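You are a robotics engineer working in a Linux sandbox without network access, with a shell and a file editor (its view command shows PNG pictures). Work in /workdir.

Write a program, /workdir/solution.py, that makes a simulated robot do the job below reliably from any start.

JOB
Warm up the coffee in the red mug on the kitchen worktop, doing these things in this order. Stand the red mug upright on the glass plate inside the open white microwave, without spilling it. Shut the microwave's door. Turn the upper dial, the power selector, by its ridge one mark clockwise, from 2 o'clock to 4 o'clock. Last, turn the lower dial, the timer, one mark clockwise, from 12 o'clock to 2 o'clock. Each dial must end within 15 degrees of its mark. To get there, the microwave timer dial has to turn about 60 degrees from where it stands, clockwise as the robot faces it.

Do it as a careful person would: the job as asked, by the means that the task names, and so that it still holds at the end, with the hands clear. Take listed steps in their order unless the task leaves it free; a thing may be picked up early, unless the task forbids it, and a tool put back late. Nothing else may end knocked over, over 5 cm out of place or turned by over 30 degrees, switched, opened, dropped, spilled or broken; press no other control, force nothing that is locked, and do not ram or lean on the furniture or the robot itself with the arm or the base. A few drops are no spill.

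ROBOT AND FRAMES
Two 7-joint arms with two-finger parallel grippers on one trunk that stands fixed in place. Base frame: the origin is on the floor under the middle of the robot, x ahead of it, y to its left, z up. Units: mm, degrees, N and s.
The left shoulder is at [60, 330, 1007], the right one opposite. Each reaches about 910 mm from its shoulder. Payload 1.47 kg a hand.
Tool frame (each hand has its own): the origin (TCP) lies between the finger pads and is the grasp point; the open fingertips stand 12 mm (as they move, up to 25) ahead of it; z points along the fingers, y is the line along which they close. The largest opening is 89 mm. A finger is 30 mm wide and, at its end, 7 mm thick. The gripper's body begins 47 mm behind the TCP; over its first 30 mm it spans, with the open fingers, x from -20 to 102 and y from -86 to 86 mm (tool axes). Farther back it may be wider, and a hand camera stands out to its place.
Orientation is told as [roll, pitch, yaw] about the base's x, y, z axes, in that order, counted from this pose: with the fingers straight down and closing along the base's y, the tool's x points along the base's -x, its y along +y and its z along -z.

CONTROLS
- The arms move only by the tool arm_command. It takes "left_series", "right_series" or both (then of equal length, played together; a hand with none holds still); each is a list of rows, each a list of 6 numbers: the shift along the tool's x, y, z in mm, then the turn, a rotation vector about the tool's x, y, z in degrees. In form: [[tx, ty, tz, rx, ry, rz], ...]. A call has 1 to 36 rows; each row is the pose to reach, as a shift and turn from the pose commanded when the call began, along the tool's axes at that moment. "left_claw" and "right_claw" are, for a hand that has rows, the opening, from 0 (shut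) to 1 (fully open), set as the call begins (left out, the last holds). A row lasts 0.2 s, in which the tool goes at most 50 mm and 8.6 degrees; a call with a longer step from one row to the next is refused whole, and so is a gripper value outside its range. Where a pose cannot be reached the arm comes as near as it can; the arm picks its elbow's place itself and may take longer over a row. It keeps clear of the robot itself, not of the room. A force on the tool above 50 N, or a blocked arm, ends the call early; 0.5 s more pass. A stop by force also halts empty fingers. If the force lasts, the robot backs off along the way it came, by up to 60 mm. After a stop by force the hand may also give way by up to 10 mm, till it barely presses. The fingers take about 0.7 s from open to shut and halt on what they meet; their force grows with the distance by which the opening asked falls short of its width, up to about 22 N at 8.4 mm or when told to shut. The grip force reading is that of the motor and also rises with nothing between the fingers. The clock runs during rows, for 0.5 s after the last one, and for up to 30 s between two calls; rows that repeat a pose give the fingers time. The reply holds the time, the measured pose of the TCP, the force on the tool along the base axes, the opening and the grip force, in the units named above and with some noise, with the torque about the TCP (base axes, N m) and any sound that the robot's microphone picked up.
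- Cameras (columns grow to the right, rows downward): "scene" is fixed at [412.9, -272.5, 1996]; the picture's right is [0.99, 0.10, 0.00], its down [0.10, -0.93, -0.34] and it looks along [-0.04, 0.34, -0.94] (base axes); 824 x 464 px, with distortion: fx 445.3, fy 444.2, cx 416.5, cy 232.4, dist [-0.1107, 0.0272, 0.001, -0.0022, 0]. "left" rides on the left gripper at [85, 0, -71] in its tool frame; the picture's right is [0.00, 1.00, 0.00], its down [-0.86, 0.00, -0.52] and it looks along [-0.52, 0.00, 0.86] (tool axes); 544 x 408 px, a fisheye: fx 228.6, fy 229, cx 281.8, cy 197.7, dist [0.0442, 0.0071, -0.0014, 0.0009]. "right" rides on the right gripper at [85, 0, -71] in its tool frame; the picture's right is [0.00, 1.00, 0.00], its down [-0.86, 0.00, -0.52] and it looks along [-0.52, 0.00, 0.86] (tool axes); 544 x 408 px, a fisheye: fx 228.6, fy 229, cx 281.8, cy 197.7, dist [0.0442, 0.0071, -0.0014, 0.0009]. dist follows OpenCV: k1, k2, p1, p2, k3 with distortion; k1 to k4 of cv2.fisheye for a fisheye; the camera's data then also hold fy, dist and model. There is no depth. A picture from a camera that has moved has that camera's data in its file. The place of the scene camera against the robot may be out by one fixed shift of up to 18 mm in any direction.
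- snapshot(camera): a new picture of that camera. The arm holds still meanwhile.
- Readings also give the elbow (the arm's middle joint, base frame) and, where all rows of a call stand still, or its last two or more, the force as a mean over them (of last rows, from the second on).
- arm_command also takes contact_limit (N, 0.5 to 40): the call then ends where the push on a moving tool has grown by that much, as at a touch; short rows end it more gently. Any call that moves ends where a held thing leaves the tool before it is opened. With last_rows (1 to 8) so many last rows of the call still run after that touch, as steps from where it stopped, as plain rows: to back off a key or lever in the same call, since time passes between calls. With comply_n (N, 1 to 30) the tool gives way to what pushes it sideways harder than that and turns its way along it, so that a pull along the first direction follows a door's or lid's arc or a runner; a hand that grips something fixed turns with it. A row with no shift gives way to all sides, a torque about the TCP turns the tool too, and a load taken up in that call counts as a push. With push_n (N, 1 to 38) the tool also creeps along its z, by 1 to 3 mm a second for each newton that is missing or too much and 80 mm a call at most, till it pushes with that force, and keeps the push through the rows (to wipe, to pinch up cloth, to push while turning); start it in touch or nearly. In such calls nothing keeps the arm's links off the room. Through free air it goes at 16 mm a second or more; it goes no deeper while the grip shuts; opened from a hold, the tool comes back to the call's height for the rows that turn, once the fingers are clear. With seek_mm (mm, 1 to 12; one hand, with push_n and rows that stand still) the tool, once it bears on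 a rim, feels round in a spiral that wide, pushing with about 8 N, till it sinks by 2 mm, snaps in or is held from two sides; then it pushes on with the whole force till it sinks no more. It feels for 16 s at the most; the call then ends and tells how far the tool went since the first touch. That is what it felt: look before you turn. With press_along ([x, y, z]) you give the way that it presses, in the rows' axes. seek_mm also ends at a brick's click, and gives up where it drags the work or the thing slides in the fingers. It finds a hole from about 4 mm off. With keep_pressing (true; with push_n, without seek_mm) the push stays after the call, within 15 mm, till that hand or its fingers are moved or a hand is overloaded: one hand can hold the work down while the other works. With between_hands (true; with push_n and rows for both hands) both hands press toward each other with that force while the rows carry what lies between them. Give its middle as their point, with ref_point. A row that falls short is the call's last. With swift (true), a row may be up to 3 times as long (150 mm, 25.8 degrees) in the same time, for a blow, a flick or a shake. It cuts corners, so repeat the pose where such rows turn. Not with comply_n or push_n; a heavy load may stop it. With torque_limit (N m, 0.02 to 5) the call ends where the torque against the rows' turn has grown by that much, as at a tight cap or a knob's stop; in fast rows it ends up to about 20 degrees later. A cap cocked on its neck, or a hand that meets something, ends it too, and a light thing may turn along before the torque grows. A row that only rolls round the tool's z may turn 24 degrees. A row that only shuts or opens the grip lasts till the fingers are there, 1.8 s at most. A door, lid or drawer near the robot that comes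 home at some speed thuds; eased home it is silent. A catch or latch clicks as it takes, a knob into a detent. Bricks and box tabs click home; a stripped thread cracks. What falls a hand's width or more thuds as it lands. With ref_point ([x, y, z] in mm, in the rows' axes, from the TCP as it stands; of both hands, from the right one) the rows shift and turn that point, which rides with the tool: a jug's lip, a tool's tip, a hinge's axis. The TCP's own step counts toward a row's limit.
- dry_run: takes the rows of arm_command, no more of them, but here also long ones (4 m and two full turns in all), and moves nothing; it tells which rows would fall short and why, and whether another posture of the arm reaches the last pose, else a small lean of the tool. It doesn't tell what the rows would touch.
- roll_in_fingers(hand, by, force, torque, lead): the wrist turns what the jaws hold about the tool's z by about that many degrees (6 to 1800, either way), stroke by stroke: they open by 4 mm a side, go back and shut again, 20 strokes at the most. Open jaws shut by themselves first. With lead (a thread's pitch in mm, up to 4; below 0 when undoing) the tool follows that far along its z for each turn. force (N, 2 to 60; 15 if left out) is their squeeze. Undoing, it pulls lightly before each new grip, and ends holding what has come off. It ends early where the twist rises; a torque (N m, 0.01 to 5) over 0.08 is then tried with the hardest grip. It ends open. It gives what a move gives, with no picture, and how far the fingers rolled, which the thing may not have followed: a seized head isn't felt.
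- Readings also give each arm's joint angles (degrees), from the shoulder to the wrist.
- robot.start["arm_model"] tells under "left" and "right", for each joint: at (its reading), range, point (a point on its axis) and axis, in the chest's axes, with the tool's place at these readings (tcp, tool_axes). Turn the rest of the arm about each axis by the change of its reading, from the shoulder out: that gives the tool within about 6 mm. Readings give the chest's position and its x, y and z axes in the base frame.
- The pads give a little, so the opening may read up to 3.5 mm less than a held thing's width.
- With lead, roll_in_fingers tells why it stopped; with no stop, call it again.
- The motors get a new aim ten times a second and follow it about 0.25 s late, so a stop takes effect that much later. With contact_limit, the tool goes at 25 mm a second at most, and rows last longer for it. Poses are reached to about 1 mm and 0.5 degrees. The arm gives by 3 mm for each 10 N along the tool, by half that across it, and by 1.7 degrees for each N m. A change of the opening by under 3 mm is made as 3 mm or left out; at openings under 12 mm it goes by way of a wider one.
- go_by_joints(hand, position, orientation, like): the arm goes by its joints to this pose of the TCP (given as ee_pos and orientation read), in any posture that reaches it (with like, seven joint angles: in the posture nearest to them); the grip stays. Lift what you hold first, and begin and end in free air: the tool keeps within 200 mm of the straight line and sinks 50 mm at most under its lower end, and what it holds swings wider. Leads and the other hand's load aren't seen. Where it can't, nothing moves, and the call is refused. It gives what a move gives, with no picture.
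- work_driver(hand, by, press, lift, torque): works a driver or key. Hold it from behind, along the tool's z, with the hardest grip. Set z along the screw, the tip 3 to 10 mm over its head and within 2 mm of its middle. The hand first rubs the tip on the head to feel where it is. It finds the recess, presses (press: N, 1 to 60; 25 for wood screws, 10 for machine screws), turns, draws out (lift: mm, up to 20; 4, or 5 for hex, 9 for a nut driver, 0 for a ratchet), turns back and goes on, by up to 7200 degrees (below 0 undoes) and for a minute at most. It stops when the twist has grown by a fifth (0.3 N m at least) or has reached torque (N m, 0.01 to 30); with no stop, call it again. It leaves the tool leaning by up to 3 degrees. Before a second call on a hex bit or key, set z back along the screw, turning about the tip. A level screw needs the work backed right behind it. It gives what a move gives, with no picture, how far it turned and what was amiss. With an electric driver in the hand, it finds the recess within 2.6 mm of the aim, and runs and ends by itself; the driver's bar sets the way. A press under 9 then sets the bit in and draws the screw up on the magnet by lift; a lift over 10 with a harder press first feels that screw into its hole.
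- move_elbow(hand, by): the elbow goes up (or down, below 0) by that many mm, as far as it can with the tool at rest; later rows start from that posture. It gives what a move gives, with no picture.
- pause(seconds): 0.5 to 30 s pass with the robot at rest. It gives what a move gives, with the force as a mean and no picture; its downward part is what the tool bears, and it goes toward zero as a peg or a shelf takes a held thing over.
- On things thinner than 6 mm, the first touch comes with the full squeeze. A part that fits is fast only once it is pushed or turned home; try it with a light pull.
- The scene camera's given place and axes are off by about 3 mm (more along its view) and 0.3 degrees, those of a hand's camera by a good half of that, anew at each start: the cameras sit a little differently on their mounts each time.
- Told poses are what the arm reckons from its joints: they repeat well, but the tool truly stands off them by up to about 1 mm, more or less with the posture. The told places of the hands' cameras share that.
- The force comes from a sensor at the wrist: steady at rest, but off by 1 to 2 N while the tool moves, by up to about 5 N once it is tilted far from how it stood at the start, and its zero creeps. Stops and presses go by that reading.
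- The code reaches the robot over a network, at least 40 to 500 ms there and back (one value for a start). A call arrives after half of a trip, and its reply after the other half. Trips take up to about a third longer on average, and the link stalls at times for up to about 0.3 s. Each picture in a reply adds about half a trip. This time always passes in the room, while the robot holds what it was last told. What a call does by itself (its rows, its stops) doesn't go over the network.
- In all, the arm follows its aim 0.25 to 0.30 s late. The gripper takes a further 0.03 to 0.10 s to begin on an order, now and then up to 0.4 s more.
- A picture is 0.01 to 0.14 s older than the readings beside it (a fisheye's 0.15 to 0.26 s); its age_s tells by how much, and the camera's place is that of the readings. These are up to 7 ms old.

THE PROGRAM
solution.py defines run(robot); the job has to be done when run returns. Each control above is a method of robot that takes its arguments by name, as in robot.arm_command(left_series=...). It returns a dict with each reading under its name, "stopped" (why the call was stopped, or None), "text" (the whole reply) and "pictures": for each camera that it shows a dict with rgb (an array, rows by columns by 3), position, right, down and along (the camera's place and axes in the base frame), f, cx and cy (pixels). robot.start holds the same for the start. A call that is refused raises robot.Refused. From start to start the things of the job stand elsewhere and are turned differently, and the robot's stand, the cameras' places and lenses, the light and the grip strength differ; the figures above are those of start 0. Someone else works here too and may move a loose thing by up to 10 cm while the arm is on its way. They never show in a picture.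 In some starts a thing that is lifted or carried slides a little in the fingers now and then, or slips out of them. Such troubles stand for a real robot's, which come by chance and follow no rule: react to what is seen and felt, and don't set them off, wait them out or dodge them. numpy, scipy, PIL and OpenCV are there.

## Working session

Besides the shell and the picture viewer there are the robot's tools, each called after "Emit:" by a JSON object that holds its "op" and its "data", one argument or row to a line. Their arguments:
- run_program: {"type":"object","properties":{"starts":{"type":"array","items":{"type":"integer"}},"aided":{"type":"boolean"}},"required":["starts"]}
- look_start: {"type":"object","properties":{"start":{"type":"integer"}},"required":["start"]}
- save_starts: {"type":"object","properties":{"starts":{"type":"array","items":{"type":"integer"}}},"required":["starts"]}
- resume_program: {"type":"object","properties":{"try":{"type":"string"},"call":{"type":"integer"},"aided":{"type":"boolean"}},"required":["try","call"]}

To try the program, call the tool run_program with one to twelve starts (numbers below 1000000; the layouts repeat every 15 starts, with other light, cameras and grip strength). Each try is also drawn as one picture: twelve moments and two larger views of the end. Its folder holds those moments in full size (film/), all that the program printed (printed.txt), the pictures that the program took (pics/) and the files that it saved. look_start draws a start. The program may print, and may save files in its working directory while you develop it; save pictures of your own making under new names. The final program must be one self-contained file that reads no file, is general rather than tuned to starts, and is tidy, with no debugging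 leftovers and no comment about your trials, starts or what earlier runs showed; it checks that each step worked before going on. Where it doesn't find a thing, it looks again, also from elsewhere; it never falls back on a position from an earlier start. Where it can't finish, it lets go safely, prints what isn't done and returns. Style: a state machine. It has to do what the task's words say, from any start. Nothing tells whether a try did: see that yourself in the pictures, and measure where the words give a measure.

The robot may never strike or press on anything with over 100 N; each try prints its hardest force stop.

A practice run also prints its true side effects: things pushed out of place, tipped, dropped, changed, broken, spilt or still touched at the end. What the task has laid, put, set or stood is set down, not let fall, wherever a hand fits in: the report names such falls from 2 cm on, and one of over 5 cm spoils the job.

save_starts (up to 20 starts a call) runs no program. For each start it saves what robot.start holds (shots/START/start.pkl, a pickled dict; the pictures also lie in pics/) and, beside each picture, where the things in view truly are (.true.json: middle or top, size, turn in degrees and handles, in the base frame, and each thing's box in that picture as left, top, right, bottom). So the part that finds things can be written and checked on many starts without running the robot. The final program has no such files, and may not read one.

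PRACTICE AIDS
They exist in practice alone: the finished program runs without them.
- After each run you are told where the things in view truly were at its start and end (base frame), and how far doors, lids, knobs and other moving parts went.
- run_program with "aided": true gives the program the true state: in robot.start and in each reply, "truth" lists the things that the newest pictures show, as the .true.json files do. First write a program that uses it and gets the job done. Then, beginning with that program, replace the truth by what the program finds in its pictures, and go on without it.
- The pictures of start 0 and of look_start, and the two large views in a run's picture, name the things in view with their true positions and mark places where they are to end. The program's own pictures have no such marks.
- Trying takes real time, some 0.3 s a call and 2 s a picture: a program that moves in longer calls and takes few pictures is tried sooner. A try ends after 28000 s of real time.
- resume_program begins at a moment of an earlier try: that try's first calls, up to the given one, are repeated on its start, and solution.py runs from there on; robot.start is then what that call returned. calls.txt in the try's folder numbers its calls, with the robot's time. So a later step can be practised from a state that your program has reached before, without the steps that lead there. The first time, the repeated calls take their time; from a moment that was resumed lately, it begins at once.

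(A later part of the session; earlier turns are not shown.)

```bash
cd /workdir; cat src/d_rig.py src/e1_view.py
```

```text
# ------------------------------------------------------------------------------ the robot

ROW_LIMIT = 36
REST = {"left": np.array([250, 560, 1270]), "right": np.array([250, -560, 1270])}


@dataclass
class Move:
    """A way for one hand through named poses, and the postures from which the arm can take it."""
    side: str
    poses: dict
    opening: float = FULL_OPENING
    load: np.ndarray = None          # the mug's frame in the tool frame, while it is carried
    carry: tuple = ()                # the poses through which it is carried
    doors: list = None               # the door's angle at each pose, if the move swings it
    touches: str = None              # the thing that the hand is meant to reach
    recipe: partial = None           # makes the same move anew once its thing is seen better
    postures: np.ndarray = None
    room: float = 0

    def __getitem__(self, name):
        return self.poses[name]


class Rig:
    """The robot, with its latest readings and the means to move it safely."""

    def __init__(self, robot, kitchen):
        self.robot, self.kitchen, self.reading = robot, kitchen, robot.start
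        self.arms = {side: Arm(robot.start, side) for side in SIDES}

    def tool(self, side):
        return pose(turn("xyz", self.reading[side + "_orientation"]) @ FINGERS_DOWN, self.reading[side + "_ee_pos"])

    def posture(self, side):
        return np.radians(self.reading[side + "_joint angles"])

    def opening(self, side):
        return self.reading[side + "_width"]

    def body(self, side):
        centres, radii, _ = self.arms[side].balls(self.posture(side)[None], hand_balls(self.opening(side)))
        return np.column_stack([centres[0], radii])

    def rests(self, side):
        return np.linalg.norm(self.tool(side)[:3, 3] - REST[side]) < 20

    def waits_for_other(self, move):
        """Whether the other arm has yet to make room for a move."""
        return "rest" not in move.poses and not self.rests(other(move.side))

    def obstacles(self, move, on_the_way=False):
        kitchen = self.kitchen
        doors, touches = (None, None) if on_the_way else (move.doors, move.touches)
        balls = self.body(other(move.side))[:3 if self.waits_for_other(move) else None] + (0, 0, 0, 20)
        if kitchen.mug is not None and touches != "mug":
            balls = np.vstack([balls, mug_balls(kitchen.mug)])
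        boxes = np.vstack([KITCHEN] + [KNOBS] * (touches != "dial") + [MUG_ZONE] * on_the_way)
        frames = np.array([door_frame(kitchen.oven, angle) for angle in doors or [kitchen.door]])
        return Obstacles(kitchen.oven, boxes, frames, balls)

    def rehearse(self, move, posture=None):
        """Play a move through on the model and tell its room; with no posture given, note the good ones."""
        arm, hand = self.arms[move.side], hand_balls(move.opening)
        path = list(move.poses.values()) if move.doors else densify(list(move.poses.values()))
        obstacles = self.obstacles(move)
        sweeps = [(hand, path)]
        if move.carry:
            sweeps.append((mug_balls(move.load), densify([move[name] for name in move.carry])))
        for balls, way in sweeps:
            if obstacles.gaps(np.array([place(step, balls[:, :3]) for step in way]), balls[:, 3]).min() < 0.5:
                return 0
        now = self.posture(move.side)
        postures = arm.postures_for(path[0], now) if posture is None else arm.solve(posture[None], path[0], 8)[0]
        tracks = arm.follow(postures, path)
        if not len(tracks):
            return 0
        room = obstacles.room(arm, tracks, hand, with_hand=False)
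        if posture is None:
            effort = np.linalg.norm(tracks[:, 0] - now, axis=1) + np.abs(np.diff(tracks, axis=1)).max(2).sum(1)
            order = np.argsort(4 * effort - np.minimum(room, 2 * AMPLE_ROOM))
            move.postures = tracks[order[room[order] >= min(AMPLE_ROOM, room.max() - 3)], 0]
        return room.max()

    def feasible(self, moves, least=LEAST_ROOM):
        """The moves that can be done: those with ample room in their order, then the rest."""
        tight = []
        for move in moves:
            move.room = self.rehearse(move)
            if move.room >= AMPLE_ROOM:
                yield move
            elif move.room >= least:
                tight.append(move)
        yield from sorted(tight, key=lambda move: -move.room)

    def begin(self, moves, least=LEAST_ROOM):
        """Bring a hand to the start of the first move that can be done; None if there is none."""
        passed_over = []
        for move in islice(self.feasible(moves, least), 6):
            if self.travel(move):
                return move
            passed_over.append(move)
        for move in passed_over:
            if self.rest(move.side) and self.travel(move):
                return move
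        return None

    def rest(self, side):
        """Take an arm out of the way; False if it cannot get there."""
        moves = (Move(side, {"rest": pose(aim(np.sign(REST[side][1]) * heading, 90, 180), REST[side])},
                      self.opening(side)) for heading in (50, 10, 90))
        return self.rests(side) or any(map(self.travel, self.feasible(moves)))

    def travel(self, move):
        """Go through free air to where a move begins, in a posture fit for it; False if there is no way."""
        side = move.side
        for _ in range(6):
            hand = np.vstack([hand_balls(self.opening(side)), hand_balls(move.opening)[6:]])
            ways = find_ways(self.arms[side], self.posture(side), move.postures, self.obstacles(move, on_the_way=True), hand)
            least = max(LEAST_ROOM, min(AMPLE_ROOM, move.room) - 5)
            way = next((way for way in ways if self.rehearse(move, way[-1]) >= least), None)
            if way is None:
                return False
            if self.waits_for_other(move):
                if not self.rest(other(side)):
                    return False
                continue
            if abs(self.opening(side) - move.opening) > 3:
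                self.grip(side, move.opening)
            if self.take(side, way) and self.rehearse(move, self.posture(side)) >= LEAST_ROOM:
                return True
        return False

    def take(self, side, way):
        """Go along a joint track piece by piece; False once the arm strays from it."""
        length = np.abs(np.diff(way, axis=0) * (1, 1, 1, 1, 0.8, 0.8, 0.3)).max(1).sum()
        for piece in np.array_split(way[1:], int(length / np.radians(40)) + 1):
            self.go(side, self.arms[side].tool_poses(piece), mm=35)
            if np.abs(self.posture(side) - piece[-1]).max() > np.radians(8):
                return False
        return True

    def go(self, side, poses, **options):
        """Go through poses where nothing should be in the way."""
        if self.glide(side, poses, **options):
            raise Setback(f"the {side} hand was stopped: {self.reading['stopped']}")

    def glide(self, side, poses, mm=25, degrees=7, **options):
        """Go through poses, easing in and out, with rows of at most the given size; tells why it stopped."""
        poses = [self.tool(side), *poses]
        marks = np.cumsum([0] + [steps(a, b, mm, degrees) for a, b in zip(poses, poses[1:])])
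        calls = int(np.ceil(1.5 * marks[-1] / ROW_LIMIT))
        for first, last in zip(*(np.linspace(0, marks[-1], calls + 1)[k:] for k in (0, 1))):
            time = np.linspace(0, 1, int(np.ceil(1.5 * (last - first))) + 1)[1:]
            back, rows = np.linalg.inv(self.tool(side)), []
            for mark in np.interp(first + (last - first) * time ** 2 * (3 - 2 * time), marks, range(len(poses))):
                k = min(int(mark), len(poses) - 2)
                step = back @ blend(poses[k], poses[k + 1], mark - k)
                rows.append([*step[:3, 3].tolist(), *Rotation.from_matrix(step[:3, :3]).as_rotvec(degrees=True).tolist()])
            self.reading = self.robot.arm_command(**{side + "_series": rows}, **options)
            if self.reading["stopped"]:
                break
        return self.reading["stopped"]

    def grip(self, side, opening):
        """Set the fingers and wait for them."""
        self.reading = self.robot.arm_command(**{side + "_series": [[0.0] * 6] * 5, side + "_claw": opening / FULL_OPENING})
        return self.opening(side)


# ------------------------------------------------------------------------------ pictures
# An outline is an array of samples, each a point, the edge's direction there, and the
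# direction toward the side on which the picture's channel is the higher.

def segment(start, end, inward, spacing=12):
    start, end = np.array([start, end], float)
    length = np.linalg.norm(end - start)
    count = max(3, int(length / spacing))
    points = start + (np.arange(count)[:, None] + 0.5) / count * (end - start)
    return np.stack(np.broadcast_arrays(points, (end - start) / length, inward), 1)


def arc(height, radius, headings, sign):
    """Part of a level circle; the channel is higher outside it (sign 1) or inside it (sign -1)."""
    outward = level(headings[:, None])
    return np.stack([height * UP + radius * outward, np.cross(UP, outward), sign * outward], 1)


def placed(frame, outline):
    """An outline given in a frame, as seen from outside it."""
    turned = outline @ frame[:3, :3].T
    turned[:, 0] += frame[:3, 3]
    return turned


def camera_pose(picture):
    return pose(np.column_stack([picture[name] for name in ("right", "down", "along")]), picture["position"])


def sample(image, pixels):
    return map_coordinates(image, [pixels[..., 1], pixels[..., 0]], order=1, mode="nearest")


class View:
    """One picture, its channels, and where things fall in it."""

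    def __init__(self, picture, camera, robot_balls):
        self.position, self.axes = camera[:3, 3], camera[:3, :3].T
        self.focal, self.centre = np.array([[picture["f"], picture["fy"]], [picture["cx"], picture["cy"]]])
        self.dist, self.fisheye = picture["dist"], picture["model"] == "fisheye"
        red, green, blue = cv2.split(cv2.GaussianBlur(picture["rgb"].astype(np.float32), (0, 0), 0.7))
        self.light = np.sqrt((red + green + blue) / 3)
        self.red = 10 * (red - green - 1.5 * np.maximum(green - blue, 0)) / (red + green + 20)
        self.depth = np.full(red.shape, 1e5, np.float32)
        rays = robot_balls[:, :3] - self.position
        distances = np.linalg.norm(rays, axis=1)
        for k in np.argsort(-distances):
            radius = robot_balls[k, 3] + 9
            if distances[k] > 1.3 * radius and rays[k] @ self.axes[2] > radius / 2:
                across = np.linalg.svd(rays[k, None])[2][1:] * radius / np.sqrt(1 - (radius / distances[k]) ** 2)
                rim = self.project(robot_balls[k, :3] + level(np.arange(0, 360, 15)[:, None])[:, :2] @ across)
                cv2.fillConvexPoly(self.depth, rim.clip(-5000, 5000).astype(np.int32), distances[k])

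    def project(self, points):
        x, y, z = np.moveaxis((points - self.position) @ self.axes.T, -1, 0)
        k = self.dist
        if self.fisheye:
            off_axis = np.hypot(x, y) + 1e-9
            angle = np.arctan2(off_axis, z)
            gain = angle * np.polyval([*k[::-1], 1], np.minimum(angle, 1.3) ** 2) / off_axis
            u, v = x * gain, y * gain
        else:
            x, y = x / np.maximum(z, 1), y / np.maximum(z, 1)
            square = np.minimum(x * x + y * y, 2)
            gain = np.polyval([k[4], k[1], k[0], 1], square)
            u = x * gain + 2 * k[2] * x * y + k[3] * (square + 2 * x * x)
            v = y * gain + 2 * k[3] * x * y + k[2] * (square + 2 * y * y)
        return np.stack([u, v], -1) * self.focal + self.centre

    def shows(self, points):
        """Which points lie in the picture and are not hidden by the robot."""
        rays = points - self.position
        distances, pixels = np.linalg.norm(rays, axis=-1), self.project(points)
        in_front = distances < map_coordinates(self.depth, [pixels[..., 1], pixels[..., 0]], order=0)
        return in_front & (rays @ self.axes[2] > 0.48 * distances)

    def scale(self, point):
        """Pixels to the millimetre at a point."""
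        return self.focal[0] / np.linalg.norm(point - self.position)

    def at(self, channel, points):
        return sample(getattr(self, channel), self.project(points))

    def edges(self, channel, outline, reach):
        """Seek an outline's edges within so many pixels: their pixels, normals and strengths."""
        pixels, ahead, inside = (self.project(outline[:, 0] + step) for step in (0, outline[:, 1], outline[:, 2]))
        normals = (ahead - pixels)[:, ::-1] * (-1, 1)
        normals /= np.linalg.norm(normals, axis=1, keepdims=True) + 1e-9
        normals *= np.where(((inside - pixels) * normals).sum(1, keepdims=True) < 0, -1, 1)
        offsets = np.arange(-reach - 1, reach + 1.01, 0.25)
        profiles = sample(getattr(self, channel), pixels[:, None] + offsets[:, None] * normals[:, None])
        slopes = 4 * gaussian_filter1d(profiles, 2.5, axis=1, order=1, mode="nearest")
        peaks = slopes * (slopes >= np.roll(slopes, 1, 1)) * (slopes >= np.roll(slopes, -1, 1))
        peaks[:, [0, -1]] = 0
        best = np.argmax(peaks * np.exp(-0.5 * (offsets / reach) ** 2), 1)
        return pixels + offsets[best, None] * normals, normals, np.maximum(peaks[np.arange(len(best)), best], 0)


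@dataclass
class Part:
    """An outline to be found in a view; frame() places it for given values of the unknowns."""
    view: View
    channel: str
    outline: np.ndarray
    frame: callable


def fit(parts, guess, slack, reaches, clear=0.3, least=15):
    """Fit outlines to their views.  Gives the unknowns and the share of shown samples that lie on an edge."""
    def misses(values):
        return [((part.view.project(place(part.frame(values), part.outline[:, 0])) - pixels) * normals).sum(1)
                for part, (pixels, normals, _) in zip(parts, edges)]

    def residuals(values, scale):
        errors = weights * np.concatenate(misses(values)) / scale
        return np.r_[scale * np.sign(errors) * np.sqrt(np.log1p(errors ** 2)), (values - guess) / slack]

    values = guess = np.array(guess, float)
    for reach in reaches:
        edges = [part.view.edges(part.channel, placed(part.frame(values), part.outline), reach) for part in parts]
        weights = np.minimum(np.concatenate([strengths for *_, strengths in edges]) / clear, 1)
        values = least_squares(residuals, values, x_scale=slack, max_nfev=20, args=[max(0.6, reach / 4)]).x
    return values, np.sum(weights * (np.abs(np.concatenate(misses(values))) < 1.5)) / max(len(weights), least)


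def unblocked(viewpoint, points, boxes):
    """Which points can be seen from a viewpoint past some boxes."""
    rays = (points - viewpoint)[:, None] + 1e-6
    ends = (boxes[:, 0::2] + 7 - viewpoint) / rays, (boxes[:, 1::2] - 7 - viewpoint) / rays
    entry, leave = np.minimum(*ends).max(-1), np.maximum(*ends).min(-1)
    return ~((entry < leave) & (entry < 1) & (leave > 0)).any(1)


def mount_error(view, tool):
    """How far a hand's camera is off its told place, judged by the edges of the open fingers."""
    outline = np.concatenate([edge for y in (-44.4, 44.4) for edge in (
        segment((13.6, y, 10), (-9.4, y, 10), UP, 1.6), segment((-13.4, y, 6), (-13.4, y, -20), (-1, 0, 0), 1.8))])
    part = Part(view, "light", outline, lambda error: tool @ pose(np.eye(3), -error))
    return fit([part], (0, 0, 0), 4, (12, 8, 4, 2, 2), clear=1)
```

```bash
cd /workdir; cat src/e2_finding.py src/f_moves.py
```

```text
# ------------------------------------------------------------------------------ finding things

GOOD_FIT = 0.6                   # the least share of an outline that has to be seen
OVEN_OUTLINE = np.concatenate([segment(*edge, spacing=18) for edge in (
    ((-180, -357.5, 909.4), (150, -357.5, 909.4), -LEFT),      # worktop
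    ((-190, -800, 871.5), (-190, -365, 871.5), UP),
    ((-115, -323.2, 847), (20, -323.2, 847), LEFT),            # fridge
    ((-112, -300, 848.5), (-112, 200, 848.5), AHEAD),
    ((1, -277, 870), (1, -277, 1110), LEFT),                   # the microwave's case
    ((10, -278.5, 1117), (350, -278.5, 1117), LEFT),
    ((40, 185, 1117), (350, 185, 1117), -LEFT),
    ((353, -270, 1118.5), (353, 180, 1118.5), -AHEAD),
    ((31, -160, 863), (31, 170, 863), UP),
    ((30.5, -145, 1092), (30.5, 145, 1092), -UP),              # its mouth
    ((32, 156, 895), (32, 156, 1085), -LEFT),
    ((27.5, -145, 888), (27.5, 145, 888), UP),
)])
PANEL_OUTLINE = np.concatenate([segment((x, y, 880), (x, y, 1105), sign * LEFT, 8)
                                for x, y, sign in ((1.4, -275.5, 1), (2.8, -165, -1), (2.6, -161.2, 1))])
INNER_WINDOW, OUTER_WINDOW = (np.concatenate([
    segment((top, -50, 1074.6), (top, -282, 1074.6), UP), segment((low, -50, 914), (low, -282, 914), -UP),
    segment((near, -44, 920), (near, -44, 1068), LEFT), segment((far, -288, 920), (far, -288, 1068), -LEFT)])
    for top, low, near, far in ((28.3, 9, 9, 28), (2, -1.6, 0.4, -1)))
SOLIDS = np.array([(0, 366, -275, -166, 858, 1120), (30, 366, 154, 183, 858, 1120), (30, 366, -275, 183, 1092, 1120),
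                   (30, 366, -275, 183, 858, 887), (-186, 366, -319, 223, 0, 850), (-189, 411, -1800, -357, 0, 910)], float)
HANDLE = np.array([(45, 0, 82), (52, 0, 83), (58, 0, 81), (63, 0, 77), (67, 0, 71), (69, 0, 64), (70, 0, 57),
                   (69, 0, 50), (66, 0, 43), (62, 0, 36), (57, 0, 30), (52, 0, 25), (46, 0, 20)], float)
SURFACES = [((-180, 200), (-1100, -365), WORKTOP_Z), ((-180, -10), (-310, 220), FRIDGE_Z), ((70, 280), (-100, 100), PLATE[2])]


def floor_frame(values):
    return pose(turn("z", values[2]), (*values[:2], 0))


def in_sight(view, oven, frame, outline):
    """The samples of an outline that neither the robot nor the furniture hides."""
    points = place(frame, outline[:, 0])
    return outline[view.shows(points) & unblocked(within(oven, view.position), within(oven, points), SOLIDS)]


def oven_scores(views, guesses, gap):
    """For each guess (x, y, heading): how well light and dark lie on the two sides of the oven's outline."""
    outline = np.einsum("nij,kmj->nkmi", turn("z", guesses[:, 2:]), OVEN_OUTLINE[::2])
    points, inward = outline[:, :, 0] + guesses[:, None] * (1, 1, 0), outline[:, :, 2]
    contrasts = (view.at("light", points + gap * inward) - view.at("light", points - gap * inward) for view in views)
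    return sum((np.tanh(contrast / 1.5) * view.shows(points)).mean(1) for view, contrast in zip(views, contrasts))


def find_oven(views):
    """The oven frame that fits some views best; None if it fits badly."""
    guesses = np.mgrid[400:1000:25, -400:600:25, -30:31:6].reshape(3, -1).T
    scores = np.concatenate([oven_scores(views, some, 20) for some in np.array_split(guesses, 10)])
    around = np.mgrid[-16:17:8, -16:17:8, -4:5:2].reshape(3, -1).T
    found = []
    for _ in range(5):
        near = guesses[scores.argmax()] + around
        scores[np.abs(guesses - near.mean(0)).max(1) < 40] = -np.inf
        values = near[oven_scores(views, near, 7).argmax()]
        oven = floor_frame(values)
        parts = [Part(view, "light", in_sight(view, oven, oven, OVEN_OUTLINE), floor_frame) for view in views]
        found.append(fit(parts, values, (20, 20, 4), (5, 3, 2), least=80))
    values, support = max(found, key=lambda result: result[1])
    return floor_frame(values) if support > 0.75 else None


def refit_panel(view, oven):
    """The oven frame, shifted sideways to fit a close view of the panel; None if it fits badly."""
    def frame(shift):
        return oven @ pose(np.eye(3), shift * LEFT)

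    shift, support = fit([Part(view, "light", in_sight(view, oven, oven, PANEL_OUTLINE), frame)], [0], 3, (5, 3, 2))
    return frame(shift) if support > GOOD_FIT else None


def find_door(views, oven):
    """The door's angle, told by its dark window; None if that is not seen."""
    def window(view, angle):
        frame = door_frame(oven, angle)
        return in_sight(view, oven, frame, INNER_WINDOW if within(frame, view.position)[0] > 14 else OUTER_WINDOW)

    def score(view, angle):
        points, _, inward = placed(door_frame(oven, angle), window(view, angle)).transpose(1, 0, 2)
        return np.tanh((view.at("light", points + 8 * inward) - view.at("light", points - 8 * inward)) / 4).sum()

    guess = max(np.arange(0, 111, 1.5), key=lambda angle: sum(score(view, angle) for view in views))
    parts = [Part(view, "light", window(view, guess), lambda values: door_frame(oven, *values)) for view in views]
    (angle,), support = fit(parts, [guess], 5, (5, 3, 2), least=30)
    return angle if support > GOOD_FIT else None


def mug_outline(eye):
    """The edges of the mug's red wall as seen from a point, both in the mug's frame."""
    toward, distance = heading_of(eye), np.hypot(*eye[:2])
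    edges = [arc(MUG_HEIGHT + 0.5, 38.3, toward + np.linspace(-100, 100, 25), 1)]
    if distance > 1.8 * MUG_RADIUS:
        half = np.degrees(np.arccos(MUG_RADIUS / distance))
        edges.append(arc(7, 38, toward + half * np.linspace(-0.7, 0.7, 9), -1))
        for outward in level(toward + np.array([[half], [-half]])):
            edges.append(segment(38 * outward + 15 * UP, MUG_RADIUS * outward + 85 * UP, -outward, 8))
    return np.concatenate(edges)


def fit_mug(view, mug, slack):
    """Shift a mug along its axes to fit a view; gives its frame and the share of its outline that is seen."""
    def frame(shift):
        return mug @ pose(np.eye(3), shift)

    scale = view.scale(place(mug, MUG_HEIGHT * UP))
    for reaches in (np.geomspace(max(4, 1.2 * scale * max(slack)), 3, 4), (3, 2)):
        outline = mug_outline(within(mug, view.position))
        part = Part(view, "red", outline[view.shows(place(mug, outline[:, 0]))], frame)
        shift, support = fit([part], (0, 0, 0), slack, reaches)
        mug = frame(shift)
    return mug, support


def wall_contrast(view, feet):
    """For each place: how much redder a mug's wall would be there than what lies round it."""
    wall = [MUG_RADIUS * level(heading) + z * UP for heading in (-50, -25, 0, 25, 50) for z in (20, 48, 76)]
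    surround = [(0, y, z) for y in (-50, 50) for z in (20, 48, 76)] + [(0, y, MUG_HEIGHT) for y in (-18, 0, 18)] \
        + [55 * level(heading) for heading in (-30, 0, 30)]
    turns = turn("z", heading_of((view.position - feet).T)[:, None])
    wall, surround = (feet[:, None] + np.einsum("nij,kj->nki", turns, points) for points in (wall, surround))
    return (view.at("red", wall).clip(0, 5) * view.shows(wall)).mean(1) - view.at("red", surround).clip(0, 5).mean(1)


def refit_foot(view, mug):
    """A standing mug, seen anew near where it was; None if it is not there."""
    fitted, support = fit_mug(view, mug, (8, 8, 1))
    return shifted(fitted, (mug - fitted)[2, 3] * UP) if support > GOOD_FIT else None


def refit_held_mug(view, mug):
    """A mug in the fingers, which may have slid down; None if it is not there."""
    fits = (fit_mug(view, shifted(mug, -sag * UP), (4, 4, 6)) for sag in (0, 9, 18, 27))
    mug, support = max(fits, key=lambda result: result[1])
    return mug if support > 0.5 else None


def find_foot(view, oven):
    """The red mug, wherever it stands in a view, with its handle yet unknown; None if it is not seen."""
    feet = np.vstack([np.mgrid[x0:x1:7, y0:y1:7, z:z + 1].reshape(3, -1).T for (x0, x1), (y0, y1), z in SURFACES])
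    feet = place(oven, feet[box_gaps(feet + 50 * UP, KITCHEN) > 30])
    contrast = wall_contrast(view, feet)
    return refit_foot(view, pose(oven[:3, :3], feet[contrast.argmax()])) if contrast.max() > 2 else None


def find_handle(view, mug):
    """The mug's frame turned toward its handle; None unless that shows plainly beside the mug."""
    turns = turn("z", np.arange(0, 360, 2)[:, None])
    points = place(mug, np.einsum("nij,kj->nki", turns, HANDLE))
    body = place(mug, np.vstack([(MUG_RADIUS + 2) * turns[::8, :, 0] + z * UP for z in (3, MUG_HEIGHT)]))
    free = np.ones_like(view.red)
    cv2.fillConvexPoly(free, cv2.convexHull(view.project(body).round().astype(np.int32)), 0)
    pixels = view.project(points)
    beside = view.shows(points) * sample(free, pixels)
    width = int(26 * view.scale(place(mug, 70 * UP)))
    narrow = cv2.morphologyEx(view.red.clip(0), cv2.MORPH_TOPHAT, np.ones((width, width)))
    scores = gaussian_filter1d(((sample(narrow, pixels) / 1.2 - 1).clip(-1, 1) * beside).mean(1), 2, mode="wrap")
    return mug @ pose(turns[scores.argmax()], 0) if scores.max() > 0.2 else None


def find_ridge(view, oven, name):
    """How far a dial is turned clockwise from 12 o'clock, told by its ridge's edges; None if these are unclear."""
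    angles = np.arange(-90, 90) + MARKS[name] - 30
    patch = np.moveaxis(np.mgrid[-RIDGE_FACE:1 - RIDGE_FACE, -10:10.1:0.5, -13:14][:, 0], 0, -1)
    points = place(oven, DIALS[name] + np.einsum("nij,klj->nkli", turn("x", angles[:, None]), patch))
    sharpness = gaussian_filter1d((np.diff(view.at("light", points).mean(2)) ** 2).sum(1), 2, mode="wrap")
    return angles[sharpness.argmax()] if sharpness.max() > 4 * np.median(sharpness) else None


class Eyes:
    """Takes pictures.  Each hand's camera is placed by the clearest sight of its own open fingers."""

    def __init__(self, rig):
        self.rig, self.mounts, self.supports = rig, {}, dict.fromkeys(SIDES, GOOD_FIT)

    def look(self, side):
        rig = self.rig
        rig.reading = rig.robot.pause(seconds=0.5)
        picture = rig.robot.snapshot(camera=side)["pictures"][side]
        tool, camera, body = rig.tool(side), camera_pose(picture), np.vstack([rig.body(side), rig.body(other(side))])
        if self.supports[side] < 0.9 and rig.opening(side) > FULL_OPENING - 1:
            error, support = mount_error(View(picture, camera, body), tool)
            if support > self.supports[side]:
                self.mounts[side], self.supports[side] = shifted(np.linalg.inv(tool) @ camera, error), support
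        return View(picture, tool @ self.mounts[side] if side in self.mounts else camera, body)


# ------------------------------------------------------------------------------ the moves
# The microwave is too low for a grip from above, and a grip from the side needs the handle
# to point away from the hand.  So the mug is first stood ready with a grip from above.

SIDE_DIP, SIDE_GRIP_HEIGHT, TOP_GRIP_HEIGHT = 12, 42, 73
HANDLE_LEEWAY = 40               # how far the handle may point off the line between the fingers
LIFT = 21                        # as much as the microwave's roof leaves to the hand's camera
LANE_X = -125                    # the mug is carried sideways this far in front of the microwave
READY_PLACES = [(-120, -425, WORKTOP_Z), (-66, -70, FRIDGE_Z), (-120, -520, WORKTOP_Z)]
DIAL_OPENING = 20
AIMS = {"power": MARKS["power"], "timer": MARKS["timer"] + 6}      # the timer starts to run back at once


def lane(start, end):
    """Corners of the mug's way between two places, both at carrying height (oven frame)."""
    if abs(start[1] - end[1]) < 120 and max(start[1], end[1]) > -150:
        return []
    inner = np.sign(end[1] - start[1]) * min(60, abs(end[1] - start[1]) / 3)
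    height = max(start[2], end[2])
    return [(LANE_X, start[1] + inner, height), (LANE_X, end[1] - inner, height)]


def loading_move(oven, side, heading, last_heading, depth, mug):
    """Take the mug from the side and stand it on the plate."""
    def grip(foot, toward):
        return oven @ pose(aim(toward, SIDE_DIP), np.add(foot, SIDE_GRIP_HEIGHT * UP))

    foot = within(oven, mug[:3, 3])
    goal = np.array([depth, 0, PLATE[2]])
    lifted = np.array([*foot[:2], max(foot[2], goal[2]) + LIFT])
    entry = goal - (depth + 70) * level(last_heading) + LIFT * UP
    poses = {"look": grip(foot - 100 * level(heading) + 110 * UP, heading),
             "hover": grip(foot - 85 * level(heading) + 10 * UP, heading),
             "grasp": grip(foot, heading), "lift": grip(lifted, heading)}
    for k, corner in enumerate(lane(lifted, entry)):
        poses[f"lane {k}"] = grip(corner, heading + (last_heading - heading) * 0.7 * k)
    poses.update(entry=grip(entry, last_heading), inside=grip(goal + LIFT * UP, last_heading))
    carry = tuple(poses)[3:]
    poses.update(down=grip(goal, last_heading), out=grip(entry - 8 * UP, last_heading))
    return Move(side, poses, load=np.linalg.inv(poses["grasp"]) @ mug, carry=carry, touches="mug",
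                recipe=partial(loading_move, oven, side, heading, last_heading, depth))


def loading_moves(oven, mug, turned_at_will=False):
    """The ways to load the mug; if it may be turned at will, its handle is set straight ahead."""
    handle = heading_of(oven[:3, :3].T @ mug[:3, 0])
    endings = [("left", 10), ("right", -8), ("right", 15), ("left", -3)]
    for depth, swing, (side, last) in product((165, 135), (0, -20, 20, -40, 40, -60, 60), endings):
        heading = last + swing
        if turned_at_will:
            turned = pose(oven[:3, :3] @ turn("z", heading), mug[:3, 3])
            yield loading_move(oven, side, heading, last, depth, turned)
        elif abs(wrap(heading - handle)) <= HANDLE_LEEWAY:
            yield loading_move(oven, side, heading, last, depth, mug)


def readying_move(oven, side, twist, long_way, goal, mug):
    """Take the mug from above and stand it in the given frame."""
    grip = pose(aim(twist, 90, 180), TOP_GRIP_HEIGHT * UP)
    start, end = np.linalg.inv(oven) @ mug, np.linalg.inv(oven) @ goal
    swing = wrap(heading_of(end[:, 0]) - heading_of(start[:, 0]))
    swing -= long_way * np.sign(swing) * 360
    height = max(start[2, 3], end[2, 3]) + LIFT
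    lifted, over = (np.array([*frame[:2, 3], height]) for frame in (start, end))
    first, last = lane(lifted, over) or (lifted, over)

    def carried(foot, share):
        return oven @ pose(turn("z", share * swing) @ start[:3, :3], foot) @ grip

    poses = {"look": shifted(mug @ grip, 110 * UP), "hover": shifted(mug @ grip, 52 * UP),
             "grasp": mug @ grip, "lift": carried(lifted, 0)}
    for k, share in enumerate(np.linspace(0, 1, 4)):
        poses[f"lane {k}"] = carried(np.add(first, share * np.subtract(last, first)), share)
    poses["over"] = carried(over, 1)
    carry = tuple(poses)[3:]
    poses.update(down=goal @ grip, out=shifted(goal @ grip, 110 * UP))
    return Move(side, poses, load=np.linalg.inv(grip), carry=carry, touches="mug",
                recipe=partial(readying_move, oven, side, twist, long_way, goal))


def readying_moves(oven, mug, goal):
    for side, slant, offset, long_way, flip in product(SIDES[::-1], (0, 22, -22), (0, 30, -30), (0, 1), (0, 180)):
        yield readying_move(oven, side, flip + offset, long_way, goal @ pose(turn("z", slant), 0), mug)


def diverted(move, down):
    """A carry that ends by standing the mug elsewhere."""
    return replace(move, poses={**move.poses, "down": down, "out": down @ np.linalg.inv(move["grasp"]) @ move["look"]})


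def door_move(oven, angle, side, radius, dip, first_heading, last_heading):
    """Push the door shut along its arc with the tips of the closed fingers."""
    angles = np.r_[np.linspace(angle + 10, 6, int(angle / 2.5) + 3), 3, 1, -1, -3]
    tips = np.array([(x, y, fingertip(0)) for x in (-15, 15) for y in (-7, 7)])
    poses = {}
    for at in angles:
        door = door_frame(oven, at)
        axes = oven[:3, :3] @ aim(last_heading + (first_heading - last_heading) * at / 90, dip, 180)
        lead = (tips @ axes.T @ door[:3, 0]).max()
        poses[at] = pose(axes, place(door, (-lead, -radius, 1085)) + (UP @ -axes[:, 2]) * 20 * UP)
    return Move(side, poses, opening=0, doors=np.minimum(angles - 1, angle).tolist())


def door_moves(oven, angle):
    for dip, radius, first, (side, last) in product((50, 70), (250, 200), (-70, -40, -100),
                                                    (("left", -10), ("left", -40), ("right", 10))):
        yield door_move(oven, angle, side, radius, dip, first, last)


def dial_move(name, side, flip, oven, angle):
    """Take a dial by its ridge and turn it to its mark."""
    def facing(roll, gap):
        return oven @ pose(aim(0, 0, flip + roll), DIALS[name] - (KNOB_FACE + fingertip(DIAL_OPENING) + gap) * AHEAD)

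    look = facing(0, 40) @ pose(np.eye(3), (-20, 0, 0))
    poses = {"look": look, "hover": facing(angle, 22), "grasp": facing(angle, 0),
             "turned": facing(AIMS[name], 0), "off": facing(AIMS[name], 22), "out": look}
    return Move(side, poses, opening=DIAL_OPENING, touches="dial", recipe=partial(dial_move, name, side, flip))


def dial_moves(oven, name, first_side, attempt):
    """The ways to work a dial; each new attempt sees it first from another place."""
    choices = list(product((first_side, other(first_side)), (0, 180)))
    for side, flip in islice(cycle(choices), attempt, attempt + len(choices)):
        yield dial_move(name, side, flip, oven, MARKS[name] - 60)


def viewing_moves(oven, y, heading):
    """Look down on the front of the worktop or the fridge at this y, from the given direction."""
    position = (-100, y, WORKTOP_Z + 290) - 150 * level(heading)
    for dip, side in product((65, 50), SIDES if y > -250 else SIDES[::-1]):
        yield Move(side, {"look": oven @ pose(aim(heading, dip, 180), position)})
```

```bash
cd /workdir; cat src/g_job.py; cat dev/faults.py dev/logwrap.py dev/runwrap.py
```

```text
# ------------------------------------------------------------------------------ the job

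MOST_SETBACKS = 8                # in one step


def sure(thing, complaint):
    if thing is None:
        raise Setback(complaint)
    return thing


class Job:
    """The state machine.  Each state is a method that returns the next one; a setback leads to self.fallback."""

    def __init__(self, robot):
        self.kitchen = Kitchen()
        self.rig = Rig(robot, self.kitchen)
        self.eyes = Eyes(self.rig)
        self.todo = [("find the microwave", self.find_microwave),
                     ("stand the red mug on the plate", self.find_mug),
                     ("shut the door", self.shut_door),
                     ("turn the power selector", partial(self.set_dial, "power")),
                     ("turn the timer", partial(self.set_dial, "timer"))]
        self.fallback = None
        self.setbacks = 0            # in the step under way
        self.move = None             # the move under way
        self.way_in = []             # the way by which its empty hand can go back to free air
        self.held = None             # the mug's frame in the tool frame, as last seen in the fingers

    def run(self):
        state = self.next_step
        while state and self.setbacks < MOST_SETBACKS + 3:
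            try:
                state = state()
            except (Setback, self.rig.robot.Refused) as setback:
                print(f"Setback: {setback}")
                state, self.setbacks = self.fallback, self.setbacks + 1
        print("Not done: " + ", ".join(name for name, _ in self.todo) if self.todo else "The coffee is warming up.")

    # ---- means

    def tool(self):
        return self.rig.tool(self.move.side)

    def look(self):
        return self.eyes.look(self.move.side)

    def look_from(self, y, heading):
        """A view from above the front of the worktop or the fridge; None if no hand gets there."""
        move = self.rig.begin(viewing_moves(self.kitchen.oven, y, heading))
        self.move = move or self.move
        return move and self.look()

    def go(self, *poses, **options):
        self.rig.go(self.move.side, poses, **options)

    def feel(self, *poses, **options):
        """Go through poses till something is touched; tells whether it was."""
        return bool(self.rig.glide(self.move.side, poses, **options))

    def grip(self, opening):
        return self.rig.grip(self.move.side, opening)

    def grips_mug(self):
        return abs(self.rig.opening(self.move.side) - 2 * MUG_RADIUS) < 7

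    def standing_mug(self):
        """Where the mug stands now; its handle is taken to be as it was unless it is seen."""
        view = self.look()
        mug = sure(refit_foot(view, self.kitchen.mug), "the mug is not where it was")
        turned = find_handle(view, mug)
        return mug if turned is None else turned

    def follow_mug(self, leeway):
        """See that the mug still stands where it was, and fit the move to it."""
        mug = self.standing_mug()
        if steps(mug, self.kitchen.mug, leeway, 15) > 1:
            raise Setback("the mug has moved")
        self.kitchen.mug, self.move = mug, self.move.recipe(mug)

    def held_mug(self):
        """Where the mug in the fingers is now."""
        view = self.look()
        mug = sure(refit_held_mug(view, self.tool() @ self.held) if self.grips_mug() else None, "the mug is not in the fingers")
        self.held = np.linalg.inv(self.tool()) @ mug
        return mug

    def sag(self):
        """How far the mug had slid down in the fingers when it was last seen."""
        return (self.move["lift"] @ (self.move.load - self.held))[2, 3]

    def check_sag(self):
        self.held_mug()
        if self.sag() > LIFT - 5:
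            raise Setback("the mug has slid down too far to pass over the plate")

    def is_under_roof(self, tool):
        return "entry" in self.move.poses and within(self.move["entry"], tool[:3, 3])[2] > 5 \
            and within(self.kitchen.oven, tool[:3, 3])[1] > MOUTH_Y[0]

    def stand_mug(self, height):
        """Lower the mug till it is felt and seen to stand on a surface of this height, and let go."""
        mug = self.held_mug()
        for _ in range(4):
            gap, start = mug[2, 3] - height, self.tool()
            touched = gap > 9 and self.feel(shifted(start, (7 - gap) * UP), mm=4, contact_limit=5)
            touched = touched or self.feel(shifted(start, -(max(gap, 0) + 6) * UP), mm=1.5, contact_limit=2.5)
            mug = self.held_mug()
            if touched and mug[2, 3] - height < 5:
                self.grip(FULL_OPENING)
                self.kitchen.mug = shifted(mug, (height - mug[2, 3]) * UP)
                return
        raise Setback("the mug does not come to stand")

    # ---- states: between the steps

    def next_step(self):
        self.fallback = self.next_step
        return self.todo[0][1] if self.todo and self.setbacks < MOST_SETBACKS else self.clear_hands

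    def step_done(self):
        self.todo, self.setbacks = self.todo[1:], 0
        return self.next_step

    def back_off(self):
        """Let go and leave by the way the hand came."""
        self.grip(self.move.opening)
        self.go(*retrace(self.way_in, self.tool()), mm=15)
        return self.next_step

    def clear_hands(self):
        self.fallback = None
        if self.move:
            self.rig.rest(self.move.side)

    # ---- states: finding

    def find_microwave(self):
        """Look from where the hands are; failing that, raise and turn them and look again."""
        rig, kitchen = self.rig, self.kitchen
        for heading in (None, 0, 30, -30):
            if heading is not None:
                for side in SIDES:
                    rig.go(side, [pose(aim(heading, 70, 180), (*rig.tool(side)[:2, 3], 1300))], contact_limit=12)
            views = [self.eyes.look(side) for side in SIDES]
            kitchen.oven = find_oven(views)
            kitchen.door = None if kitchen.oven is None else find_door(views, kitchen.oven)
            if kitchen.door is not None:
                return self.step_done
        raise Setback("the microwave and its door are not seen")

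    def find_mug(self):
        """Look from one place after another till both the mug and its handle are seen."""
        kitchen = self.kitchen
        last = [] if kitchen.mug is None else [within(kitchen.oven, kitchen.mug[:3, 3])[1]]
        seen_at = None
        for y, heading in zip(cycle(last + [-500, -80, -750]), (10, 70, -50, 40, -20) * 3):
            view = self.look_from(y if seen_at is None else seen_at, heading)
            mug, seen_at = view and find_foot(view, kitchen.oven), None
            if mug is None:
                continue
            kitchen.mug, seen_at = mug, within(kitchen.oven, mug[:3, 3])[1]
            if kitchen.mug_is_on_plate():
                return self.step_done
            mug = find_handle(view, mug)
            if mug is not None:
                kitchen.mug = mug
                return self.reach_for_mug
        raise Setback("the red mug and its handle are not seen")

    # ---- states: the mug

    def reach_for_mug(self):
        """Load the mug as it stands if there is ample room for that, else stand it ready first."""
        rig, oven, mug = self.rig, self.kitchen.oven, self.kitchen.mug

        def readyings():
            for spot in READY_PLACES:
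                for loading in islice(rig.feasible(loading_moves(oven, oven @ pose(np.eye(3), spot), turned_at_will=True)), 1):
                    yield from readying_moves(oven, mug, loading["grasp"] @ loading.load)

        move = rig.begin(loading_moves(oven, mug), AMPLE_ROOM) or rig.begin(readyings())
        if not move:
            return self.reach_from_side
        self.move = move
        return self.take_mug

    def reach_from_side(self):
        self.move = sure(self.rig.begin(loading_moves(self.kitchen.oven, self.kitchen.mug)), "no way leads to the mug")
        return self.take_mug

    def take_mug(self):
        self.fallback, self.way_in = self.back_off, [self.tool()]
        self.follow_mug(15)
        self.way_in.append(self.move["hover"])
        self.go(self.move["hover"], mm=6, contact_limit=4)
        self.follow_mug(10)
        self.way_in.append(self.move["grasp"])
        self.go(self.move["hover"], self.move["grasp"], mm=6, contact_limit=4)
        self.follow_mug(8)
        self.grip(0)
        if not self.grips_mug():
            raise Setback("the fingers missed the mug")
        self.held = np.linalg.inv(self.tool()) @ self.kitchen.mug
        return self.carry_mug

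    def carry_mug(self):
        self.fallback = self.put_back
        move = self.move
        self.go(move["lift"], mm=8)
        self.check_sag()
        self.go(*(move[name] for name in move.carry[1:] if name != "inside"), mm=20, degrees=6)
        return self.put_mug_in if "inside" in move.carry else self.set_mug_down

    def put_mug_in(self):
        self.fallback = self.park_mug
        self.check_sag()
        self.go(self.move["inside"], contact_limit=6)
        return self.set_mug_down

    def set_mug_down(self):
        move, kitchen = self.move, self.kitchen
        self.stand_mug((move["down"] @ move.load)[2, 3])
        self.fallback, self.way_in = self.back_off, [move["out"], self.tool()]
        self.go(move["out"], mm=15)
        self.fallback = self.next_step
        kitchen.mug = self.standing_mug()
        return self.step_done if kitchen.mug_is_on_plate() else self.reach_from_side

    def park_mug(self):
        """Stand the mug on the fridge in front of the microwave, to take it anew."""
        self.fallback = self.put_back
        side, entry = self.move.side, self.move["entry"]
        move = diverted(self.move, shifted(entry, (FRIDGE_Z - PLATE[2] - LIFT) * UP))
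        way = Move(side, {"here": self.tool(), "entry": entry, "down": move["down"], "out": move["out"]}, touches="mug")
        if not self.grips_mug() or self.rig.rehearse(way, self.rig.posture(side)) <= 0:
            return self.put_back
        self.go(entry, mm=10)
        self.move = move
        return self.set_mug_down

    def put_back(self):
        """Stand the mug where it came from, to take it anew."""
        self.grip(0)
        if not self.grips_mug():
            return self.leave_mug
        move, rise = self.move, max(self.sag(), 0) * UP
        way = retrace([move[name] for name in move.carry], self.tool())
        self.go(*(step if self.is_under_roof(step) else shifted(step, rise) for step in way), mm=15, degrees=5)
        self.move = diverted(move, move["grasp"])
        return self.set_mug_down

    def leave_mug(self):
        """The mug has left the fingers: draw away from it."""
        move, tool = self.move, self.tool()
        self.kitchen.mug = shifted(tool @ move.load, -LIFT * UP)
        free = move["entry"] if self.is_under_roof(tool) else tool
        self.fallback, self.way_in = self.back_off, [diverted(move, free)["out"], free, tool]
        return self.back_off

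    # ---- states: the door and the dials

    def shut_door(self):
        """Push the door along its arc and ease it home till its latch clicks or it holds."""
        move = self.move = sure(self.rig.begin(door_moves(self.kitchen.oven, self.kitchen.door)), "no way leads to the door")
        self.fallback = partial(self.check_door, False)
        self.go(*(step for angle, step in move.poses.items() if angle >= 6), mm=18)
        for leg in ((3, 1, -1), (-3,)):
            if self.feel(*(move[angle] for angle in leg), mm=2.5, contact_limit=25) or "click" in self.rig.reading["text"]:
                return partial(self.check_door, True)
        raise Setback("the door does not come home")

    def check_door(self, felt_home):
        """Draw back from the door and see how it stands."""
        self.fallback = self.next_step
        move, kitchen = self.move, self.kitchen
        kitchen.door = max(0, min(move.poses, key=lambda angle: steps(move[angle], self.tool(), 15, 4)))
        self.go(*retrace(list(move.poses.values()), self.tool())[:10])
        angle = find_door([self.look()], kitchen.oven)
        for heading in (10, -40, 40):
            view = angle is None and self.look_from(-80, heading)
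            if view:
                angle = find_door([view], kitchen.oven)
        kitchen.door = max(0, sure(angle, "the door is not seen"))
        if not felt_home or kitchen.door > 2:
            raise Setback("the door is not shut")
        return self.step_done

    def set_dial(self, name):
        """Read a dial from close by; it is done once it is seen at its mark."""
        self.move = sure(self.rig.begin(dial_moves(self.kitchen.oven, name, self.move.side, self.setbacks)), f"no way leads to the {name} dial")
        angle = self.read_dial(name)
        if abs(angle - AIMS[name]) < 7:
            return self.step_done
        self.move = self.move.recipe(self.kitchen.oven, angle)
        return partial(self.turn_dial, name)

    def read_dial(self, name):
        view, kitchen = self.look(), self.kitchen
        kitchen.oven = sure(refit_panel(view, kitchen.oven), "the panel is not seen")
        return sure(find_ridge(view, kitchen.oven, name), f"the {name} dial is not seen")

    def turn_dial(self, name):
        """Feel for the knob's face on both sides of the ridge, pinch the ridge and turn it."""
        move, ahead = self.move, self.kitchen.oven[:3, 0]
        try:
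            self.go(move["hover"])
            touched = self.feel(shifted(move["grasp"], 8 * ahead), mm=2.5, contact_limit=3)
            depth = (self.tool() - move["grasp"])[:3, 3] @ ahead - 2
            if not touched or depth < -8:
                raise Setback(f"the fingers do not reach round the {name} dial's ridge")
            self.go(shifted(move["grasp"], depth * ahead))
            if not 5 < self.grip(0) < 13:
                raise Setback(f"the fingers missed the {name} dial's ridge")
            self.go(shifted(move["turned"], depth * ahead), degrees=5)
        finally:
            self.grip(DIAL_OPENING)
            self.go(shifted(self.tool(), (move["off"] - self.tool())[:3, 3]), move["out"], mm=12)
        if abs(self.read_dial(name) - AIMS[name]) >= 7:
            raise Setback(f"the {name} dial is off its mark")
        return self.step_done


def run(robot):
    Job(robot).run()


# development only: faults put in by the wrapper, chosen by the layout
def inject(robot):
    import json
    key = int(round(robot.start['left_ee_pos'][0] * 10))
    plan = FAULTS.get(key, ()); print('faults', plan); left = list(plan)
    def once(name):
        if name in left: left.remove(name); return True
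    G = globals()
    _fo = G['find_oven']
    G['find_oven'] = lambda v: None if once('oven') else _fo(v)
    _fd = G['find_door']
    G['find_door'] = lambda v, o: None if len(v) == 1 and once('doorsee') else _fd(v, o)
    _fr = G['find_ridge']
    G['find_ridge'] = lambda *a: None if once('ridge') else _fr(*a)
    _rm = Job.reach_for_mug
    def reach_for_mug(self):
        if once('moved'): self.kitchen.mug = shifted(self.kitchen.mug, (25, -70, 0))
        if once('nudged'): self.kitchen.mug = shifted(self.kitchen.mug, (8, 9, 0))
        return _rm(self)
    Job.reach_for_mug = reach_for_mug
    _cs = Job.check_sag
    def check_sag(self):
        _cs(self)
        at = 'entry' in self.move.poses and steps(self.tool(), self.move['entry'], 10, 5) < 1
        if once('sag_entry' if at else 'sag_lift' if 'entry' in self.move.poses else 'sag_top'): raise Setback('fake sag')
    Job.check_sag = check_sag
    _pm = Job.put_mug_in
    def put_mug_in(self):
        if once('lane'): self.fallback = self.put_back; raise Setback('fake stop in the lane')
        if once('inside'):
            self.fallback = self.park_mug; self.go(blend(self.move['entry'], self.move['inside'], .5), contact_limit=6); raise Setback('fake stop inside')
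        if once('drop'):
            self.fallback = self.park_mug; self.go(self.move['inside'], contact_limit=6); self.go(shifted(self.move['inside'], -15 * UP), mm=4); self.grip(FULL_OPENING)
            self.go(blend(self.move['entry'], self.move['inside'], .6)); raise Setback('fake drop inside')
        return _pm(self)
    Job.put_mug_in = put_mug_in
    _sd = Job.shut_door
    def shut_door(self):
        for name, stop in (('door40', 40), ('door6', 6)):
            if once(name):
                move = self.move = self.rig.begin(door_moves(self.kitchen.oven, self.kitchen.door)); self.fallback = partial(self.check_door, False)
                self.go(*(step for angle, step in move.poses.items() if angle >= stop), mm=18); raise Setback('fake door stop')
        return _sd(self)
    Job.shut_door = shut_door
    _td = Job.turn_dial
    def turn_dial(self, name):
        if once('short_' + name): self.move.poses['turned'] = blend(self.move['grasp'], self.move['turned'], .4)
        return _td(self, name)
    Job.turn_dial = turn_dial
FAULTS = {3370: ('oven', 'moved', 'sag_entry', 'door40', 'short_timer'),
          3201: ('oven', 'oven', 'oven', 'sag_top', 'inside', 'doorsee', 'short_power'),
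          3424: ('nudged', 'sag_lift', 'lane', 'drop', 'door6', 'ridge')}
_run2 = run
def run(robot):
    inject(robot); _run2(robot)


class Logged:
    def __init__(s, robot):
        s.robot, s.start, s.Refused, s.log, s.last = robot, robot.start, robot.Refused, [], robot.start
        s.shots = [dict(camera=c, picture=p, reading={k: v for k, v in robot.start.items() if k != 'pictures'}, truth=robot.start.get('truth'), tag='start') for c, p in robot.start['pictures'].items()]
        s.tag = ''; s.notes = []
    def __getattr__(s, name):
        def call(**kw):
            try: r = getattr(s.robot, name)(**kw)
            except s.Refused as e:
                s.log.append(f"{len(s.log)+1} {s.tag} {name} REFUSED {e} {kw}"); raise
            if name == 'snapshot':
                s.shots.append(dict(camera=kw['camera'], picture=r['pictures'][kw['camera']], reading={k: v for k, v in s.last.items() if k != 'pictures'}, truth=r.get('truth'), tag=s.tag))
                s.log.append(f"{len(s.log)+1} {s.tag} snapshot {kw['camera']} #{len(s.shots)-1}")
            elif name == 'dry_run': s.log.append(f"{len(s.log)+1} {s.tag} dry {r['text']}")
            else:
                s.last = r
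                h = kw.get('hand') or ('left' if 'left_series' in kw else 'right' if 'right_series' in kw else None)
                extra = [l for l in r['text'].split('\n') if not l.startswith(('clock', 'left_', 'right_', 'chest', 'left joints', 'right joints'))]
                line = f"{len(s.log)+1} {s.tag} t={r['clock']} {name[:5]} {h} " + str({k: (len(v) if 'series' in k else np.round(v).tolist() if k == 'like' else v) for k, v in kw.items() if k not in ('hand', 'position', 'orientation')})
                for h in ([h] if h else SIDES):
                    line += f" p={r[h+'_ee_pos']} F={r[h+'_wrist_force']} M={r[h+'_wrist_torque']} w={r[h+'_width']} q={np.round(r[h+'_joint angles']).astype(int).tolist()}"
                s.log.append(line + (f" STOP {r['stopped']}" if r['stopped'] else '') + (' ' + ' | '.join(extra) if extra else ''))
            return r
        return call
    def save(s):
        import pickle
        open('log.txt', 'w').write('\n'.join(s.log) + '\n'); pickle.dump(s.shots, open('shots.pkl', 'wb'))
_run = run
def run(robot):
    import traceback, time, functools
    robot = Logged(robot); t = time.process_time()
    def wrap_state(name):
        f = getattr(Job, name)
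        def g(self, *a):
            robot.tag = name; robot.notes.append(f"{len(robot.log)} == {name} {a}")
            return f(self, *a)
        setattr(Job, name, g)
    for name in 'find_microwave find_mug reach_for_mug reach_from_side take_mug carry_mug put_mug_in set_mug_down park_mug put_back leave_mug back_off shut_door check_door set_dial turn_dial clear_hands'.split(): wrap_state(name)
    def show(x):
        if isinstance(x, tuple): return ' '.join(map(show, x))
        if np.shape(x) == (4, 4): return f"{x[:3, 3].round(1).tolist()}/{heading_of(x[:, 0]):.1f}"
        return str(x if x is None else np.round(x, 2))
    def wrap_fn(name):
        f = globals()[name]
        def g(*a, **k):
            r = f(*a, **k); robot.notes.append(f"{len(robot.log)}   {name} -> {show(r)}"); return r
        globals()[name] = g
    for name in 'find_oven find_door refit_panel find_foot find_handle fit_mug refit_held_mug find_ridge mount_error'.split(): wrap_fn(name)
    _sag = Job.sag; sags = []
    def sag(self):
        r = _sag(self); sags.append(round(float(r), 1)); return r
    Job.sag = sag
    _begin = Rig.begin
    def begin(self, *a):
        t0 = time.process_time(); m = _begin(self, *a)
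        robot.notes.append(f"{len(robot.log)}   begin -> " + (f"{m.side} room {m.room:.0f} " + (f"{m.recipe.func.__name__} {[x for x in m.recipe.args if np.ndim(x) == 0]}" if m.recipe else '') if m else 'None') + f" {time.process_time() - t0:.1f}s")
        return m
    Rig.begin = begin
    try: _run(robot)
    except Exception: print(traceback.format_exc()[-900:])
    finally:
        robot.save(); open('notes.txt', 'w').write('\n'.join(robot.notes) + '\n'); print('cpu', round(time.process_time() - t), 'sag', sags)
```

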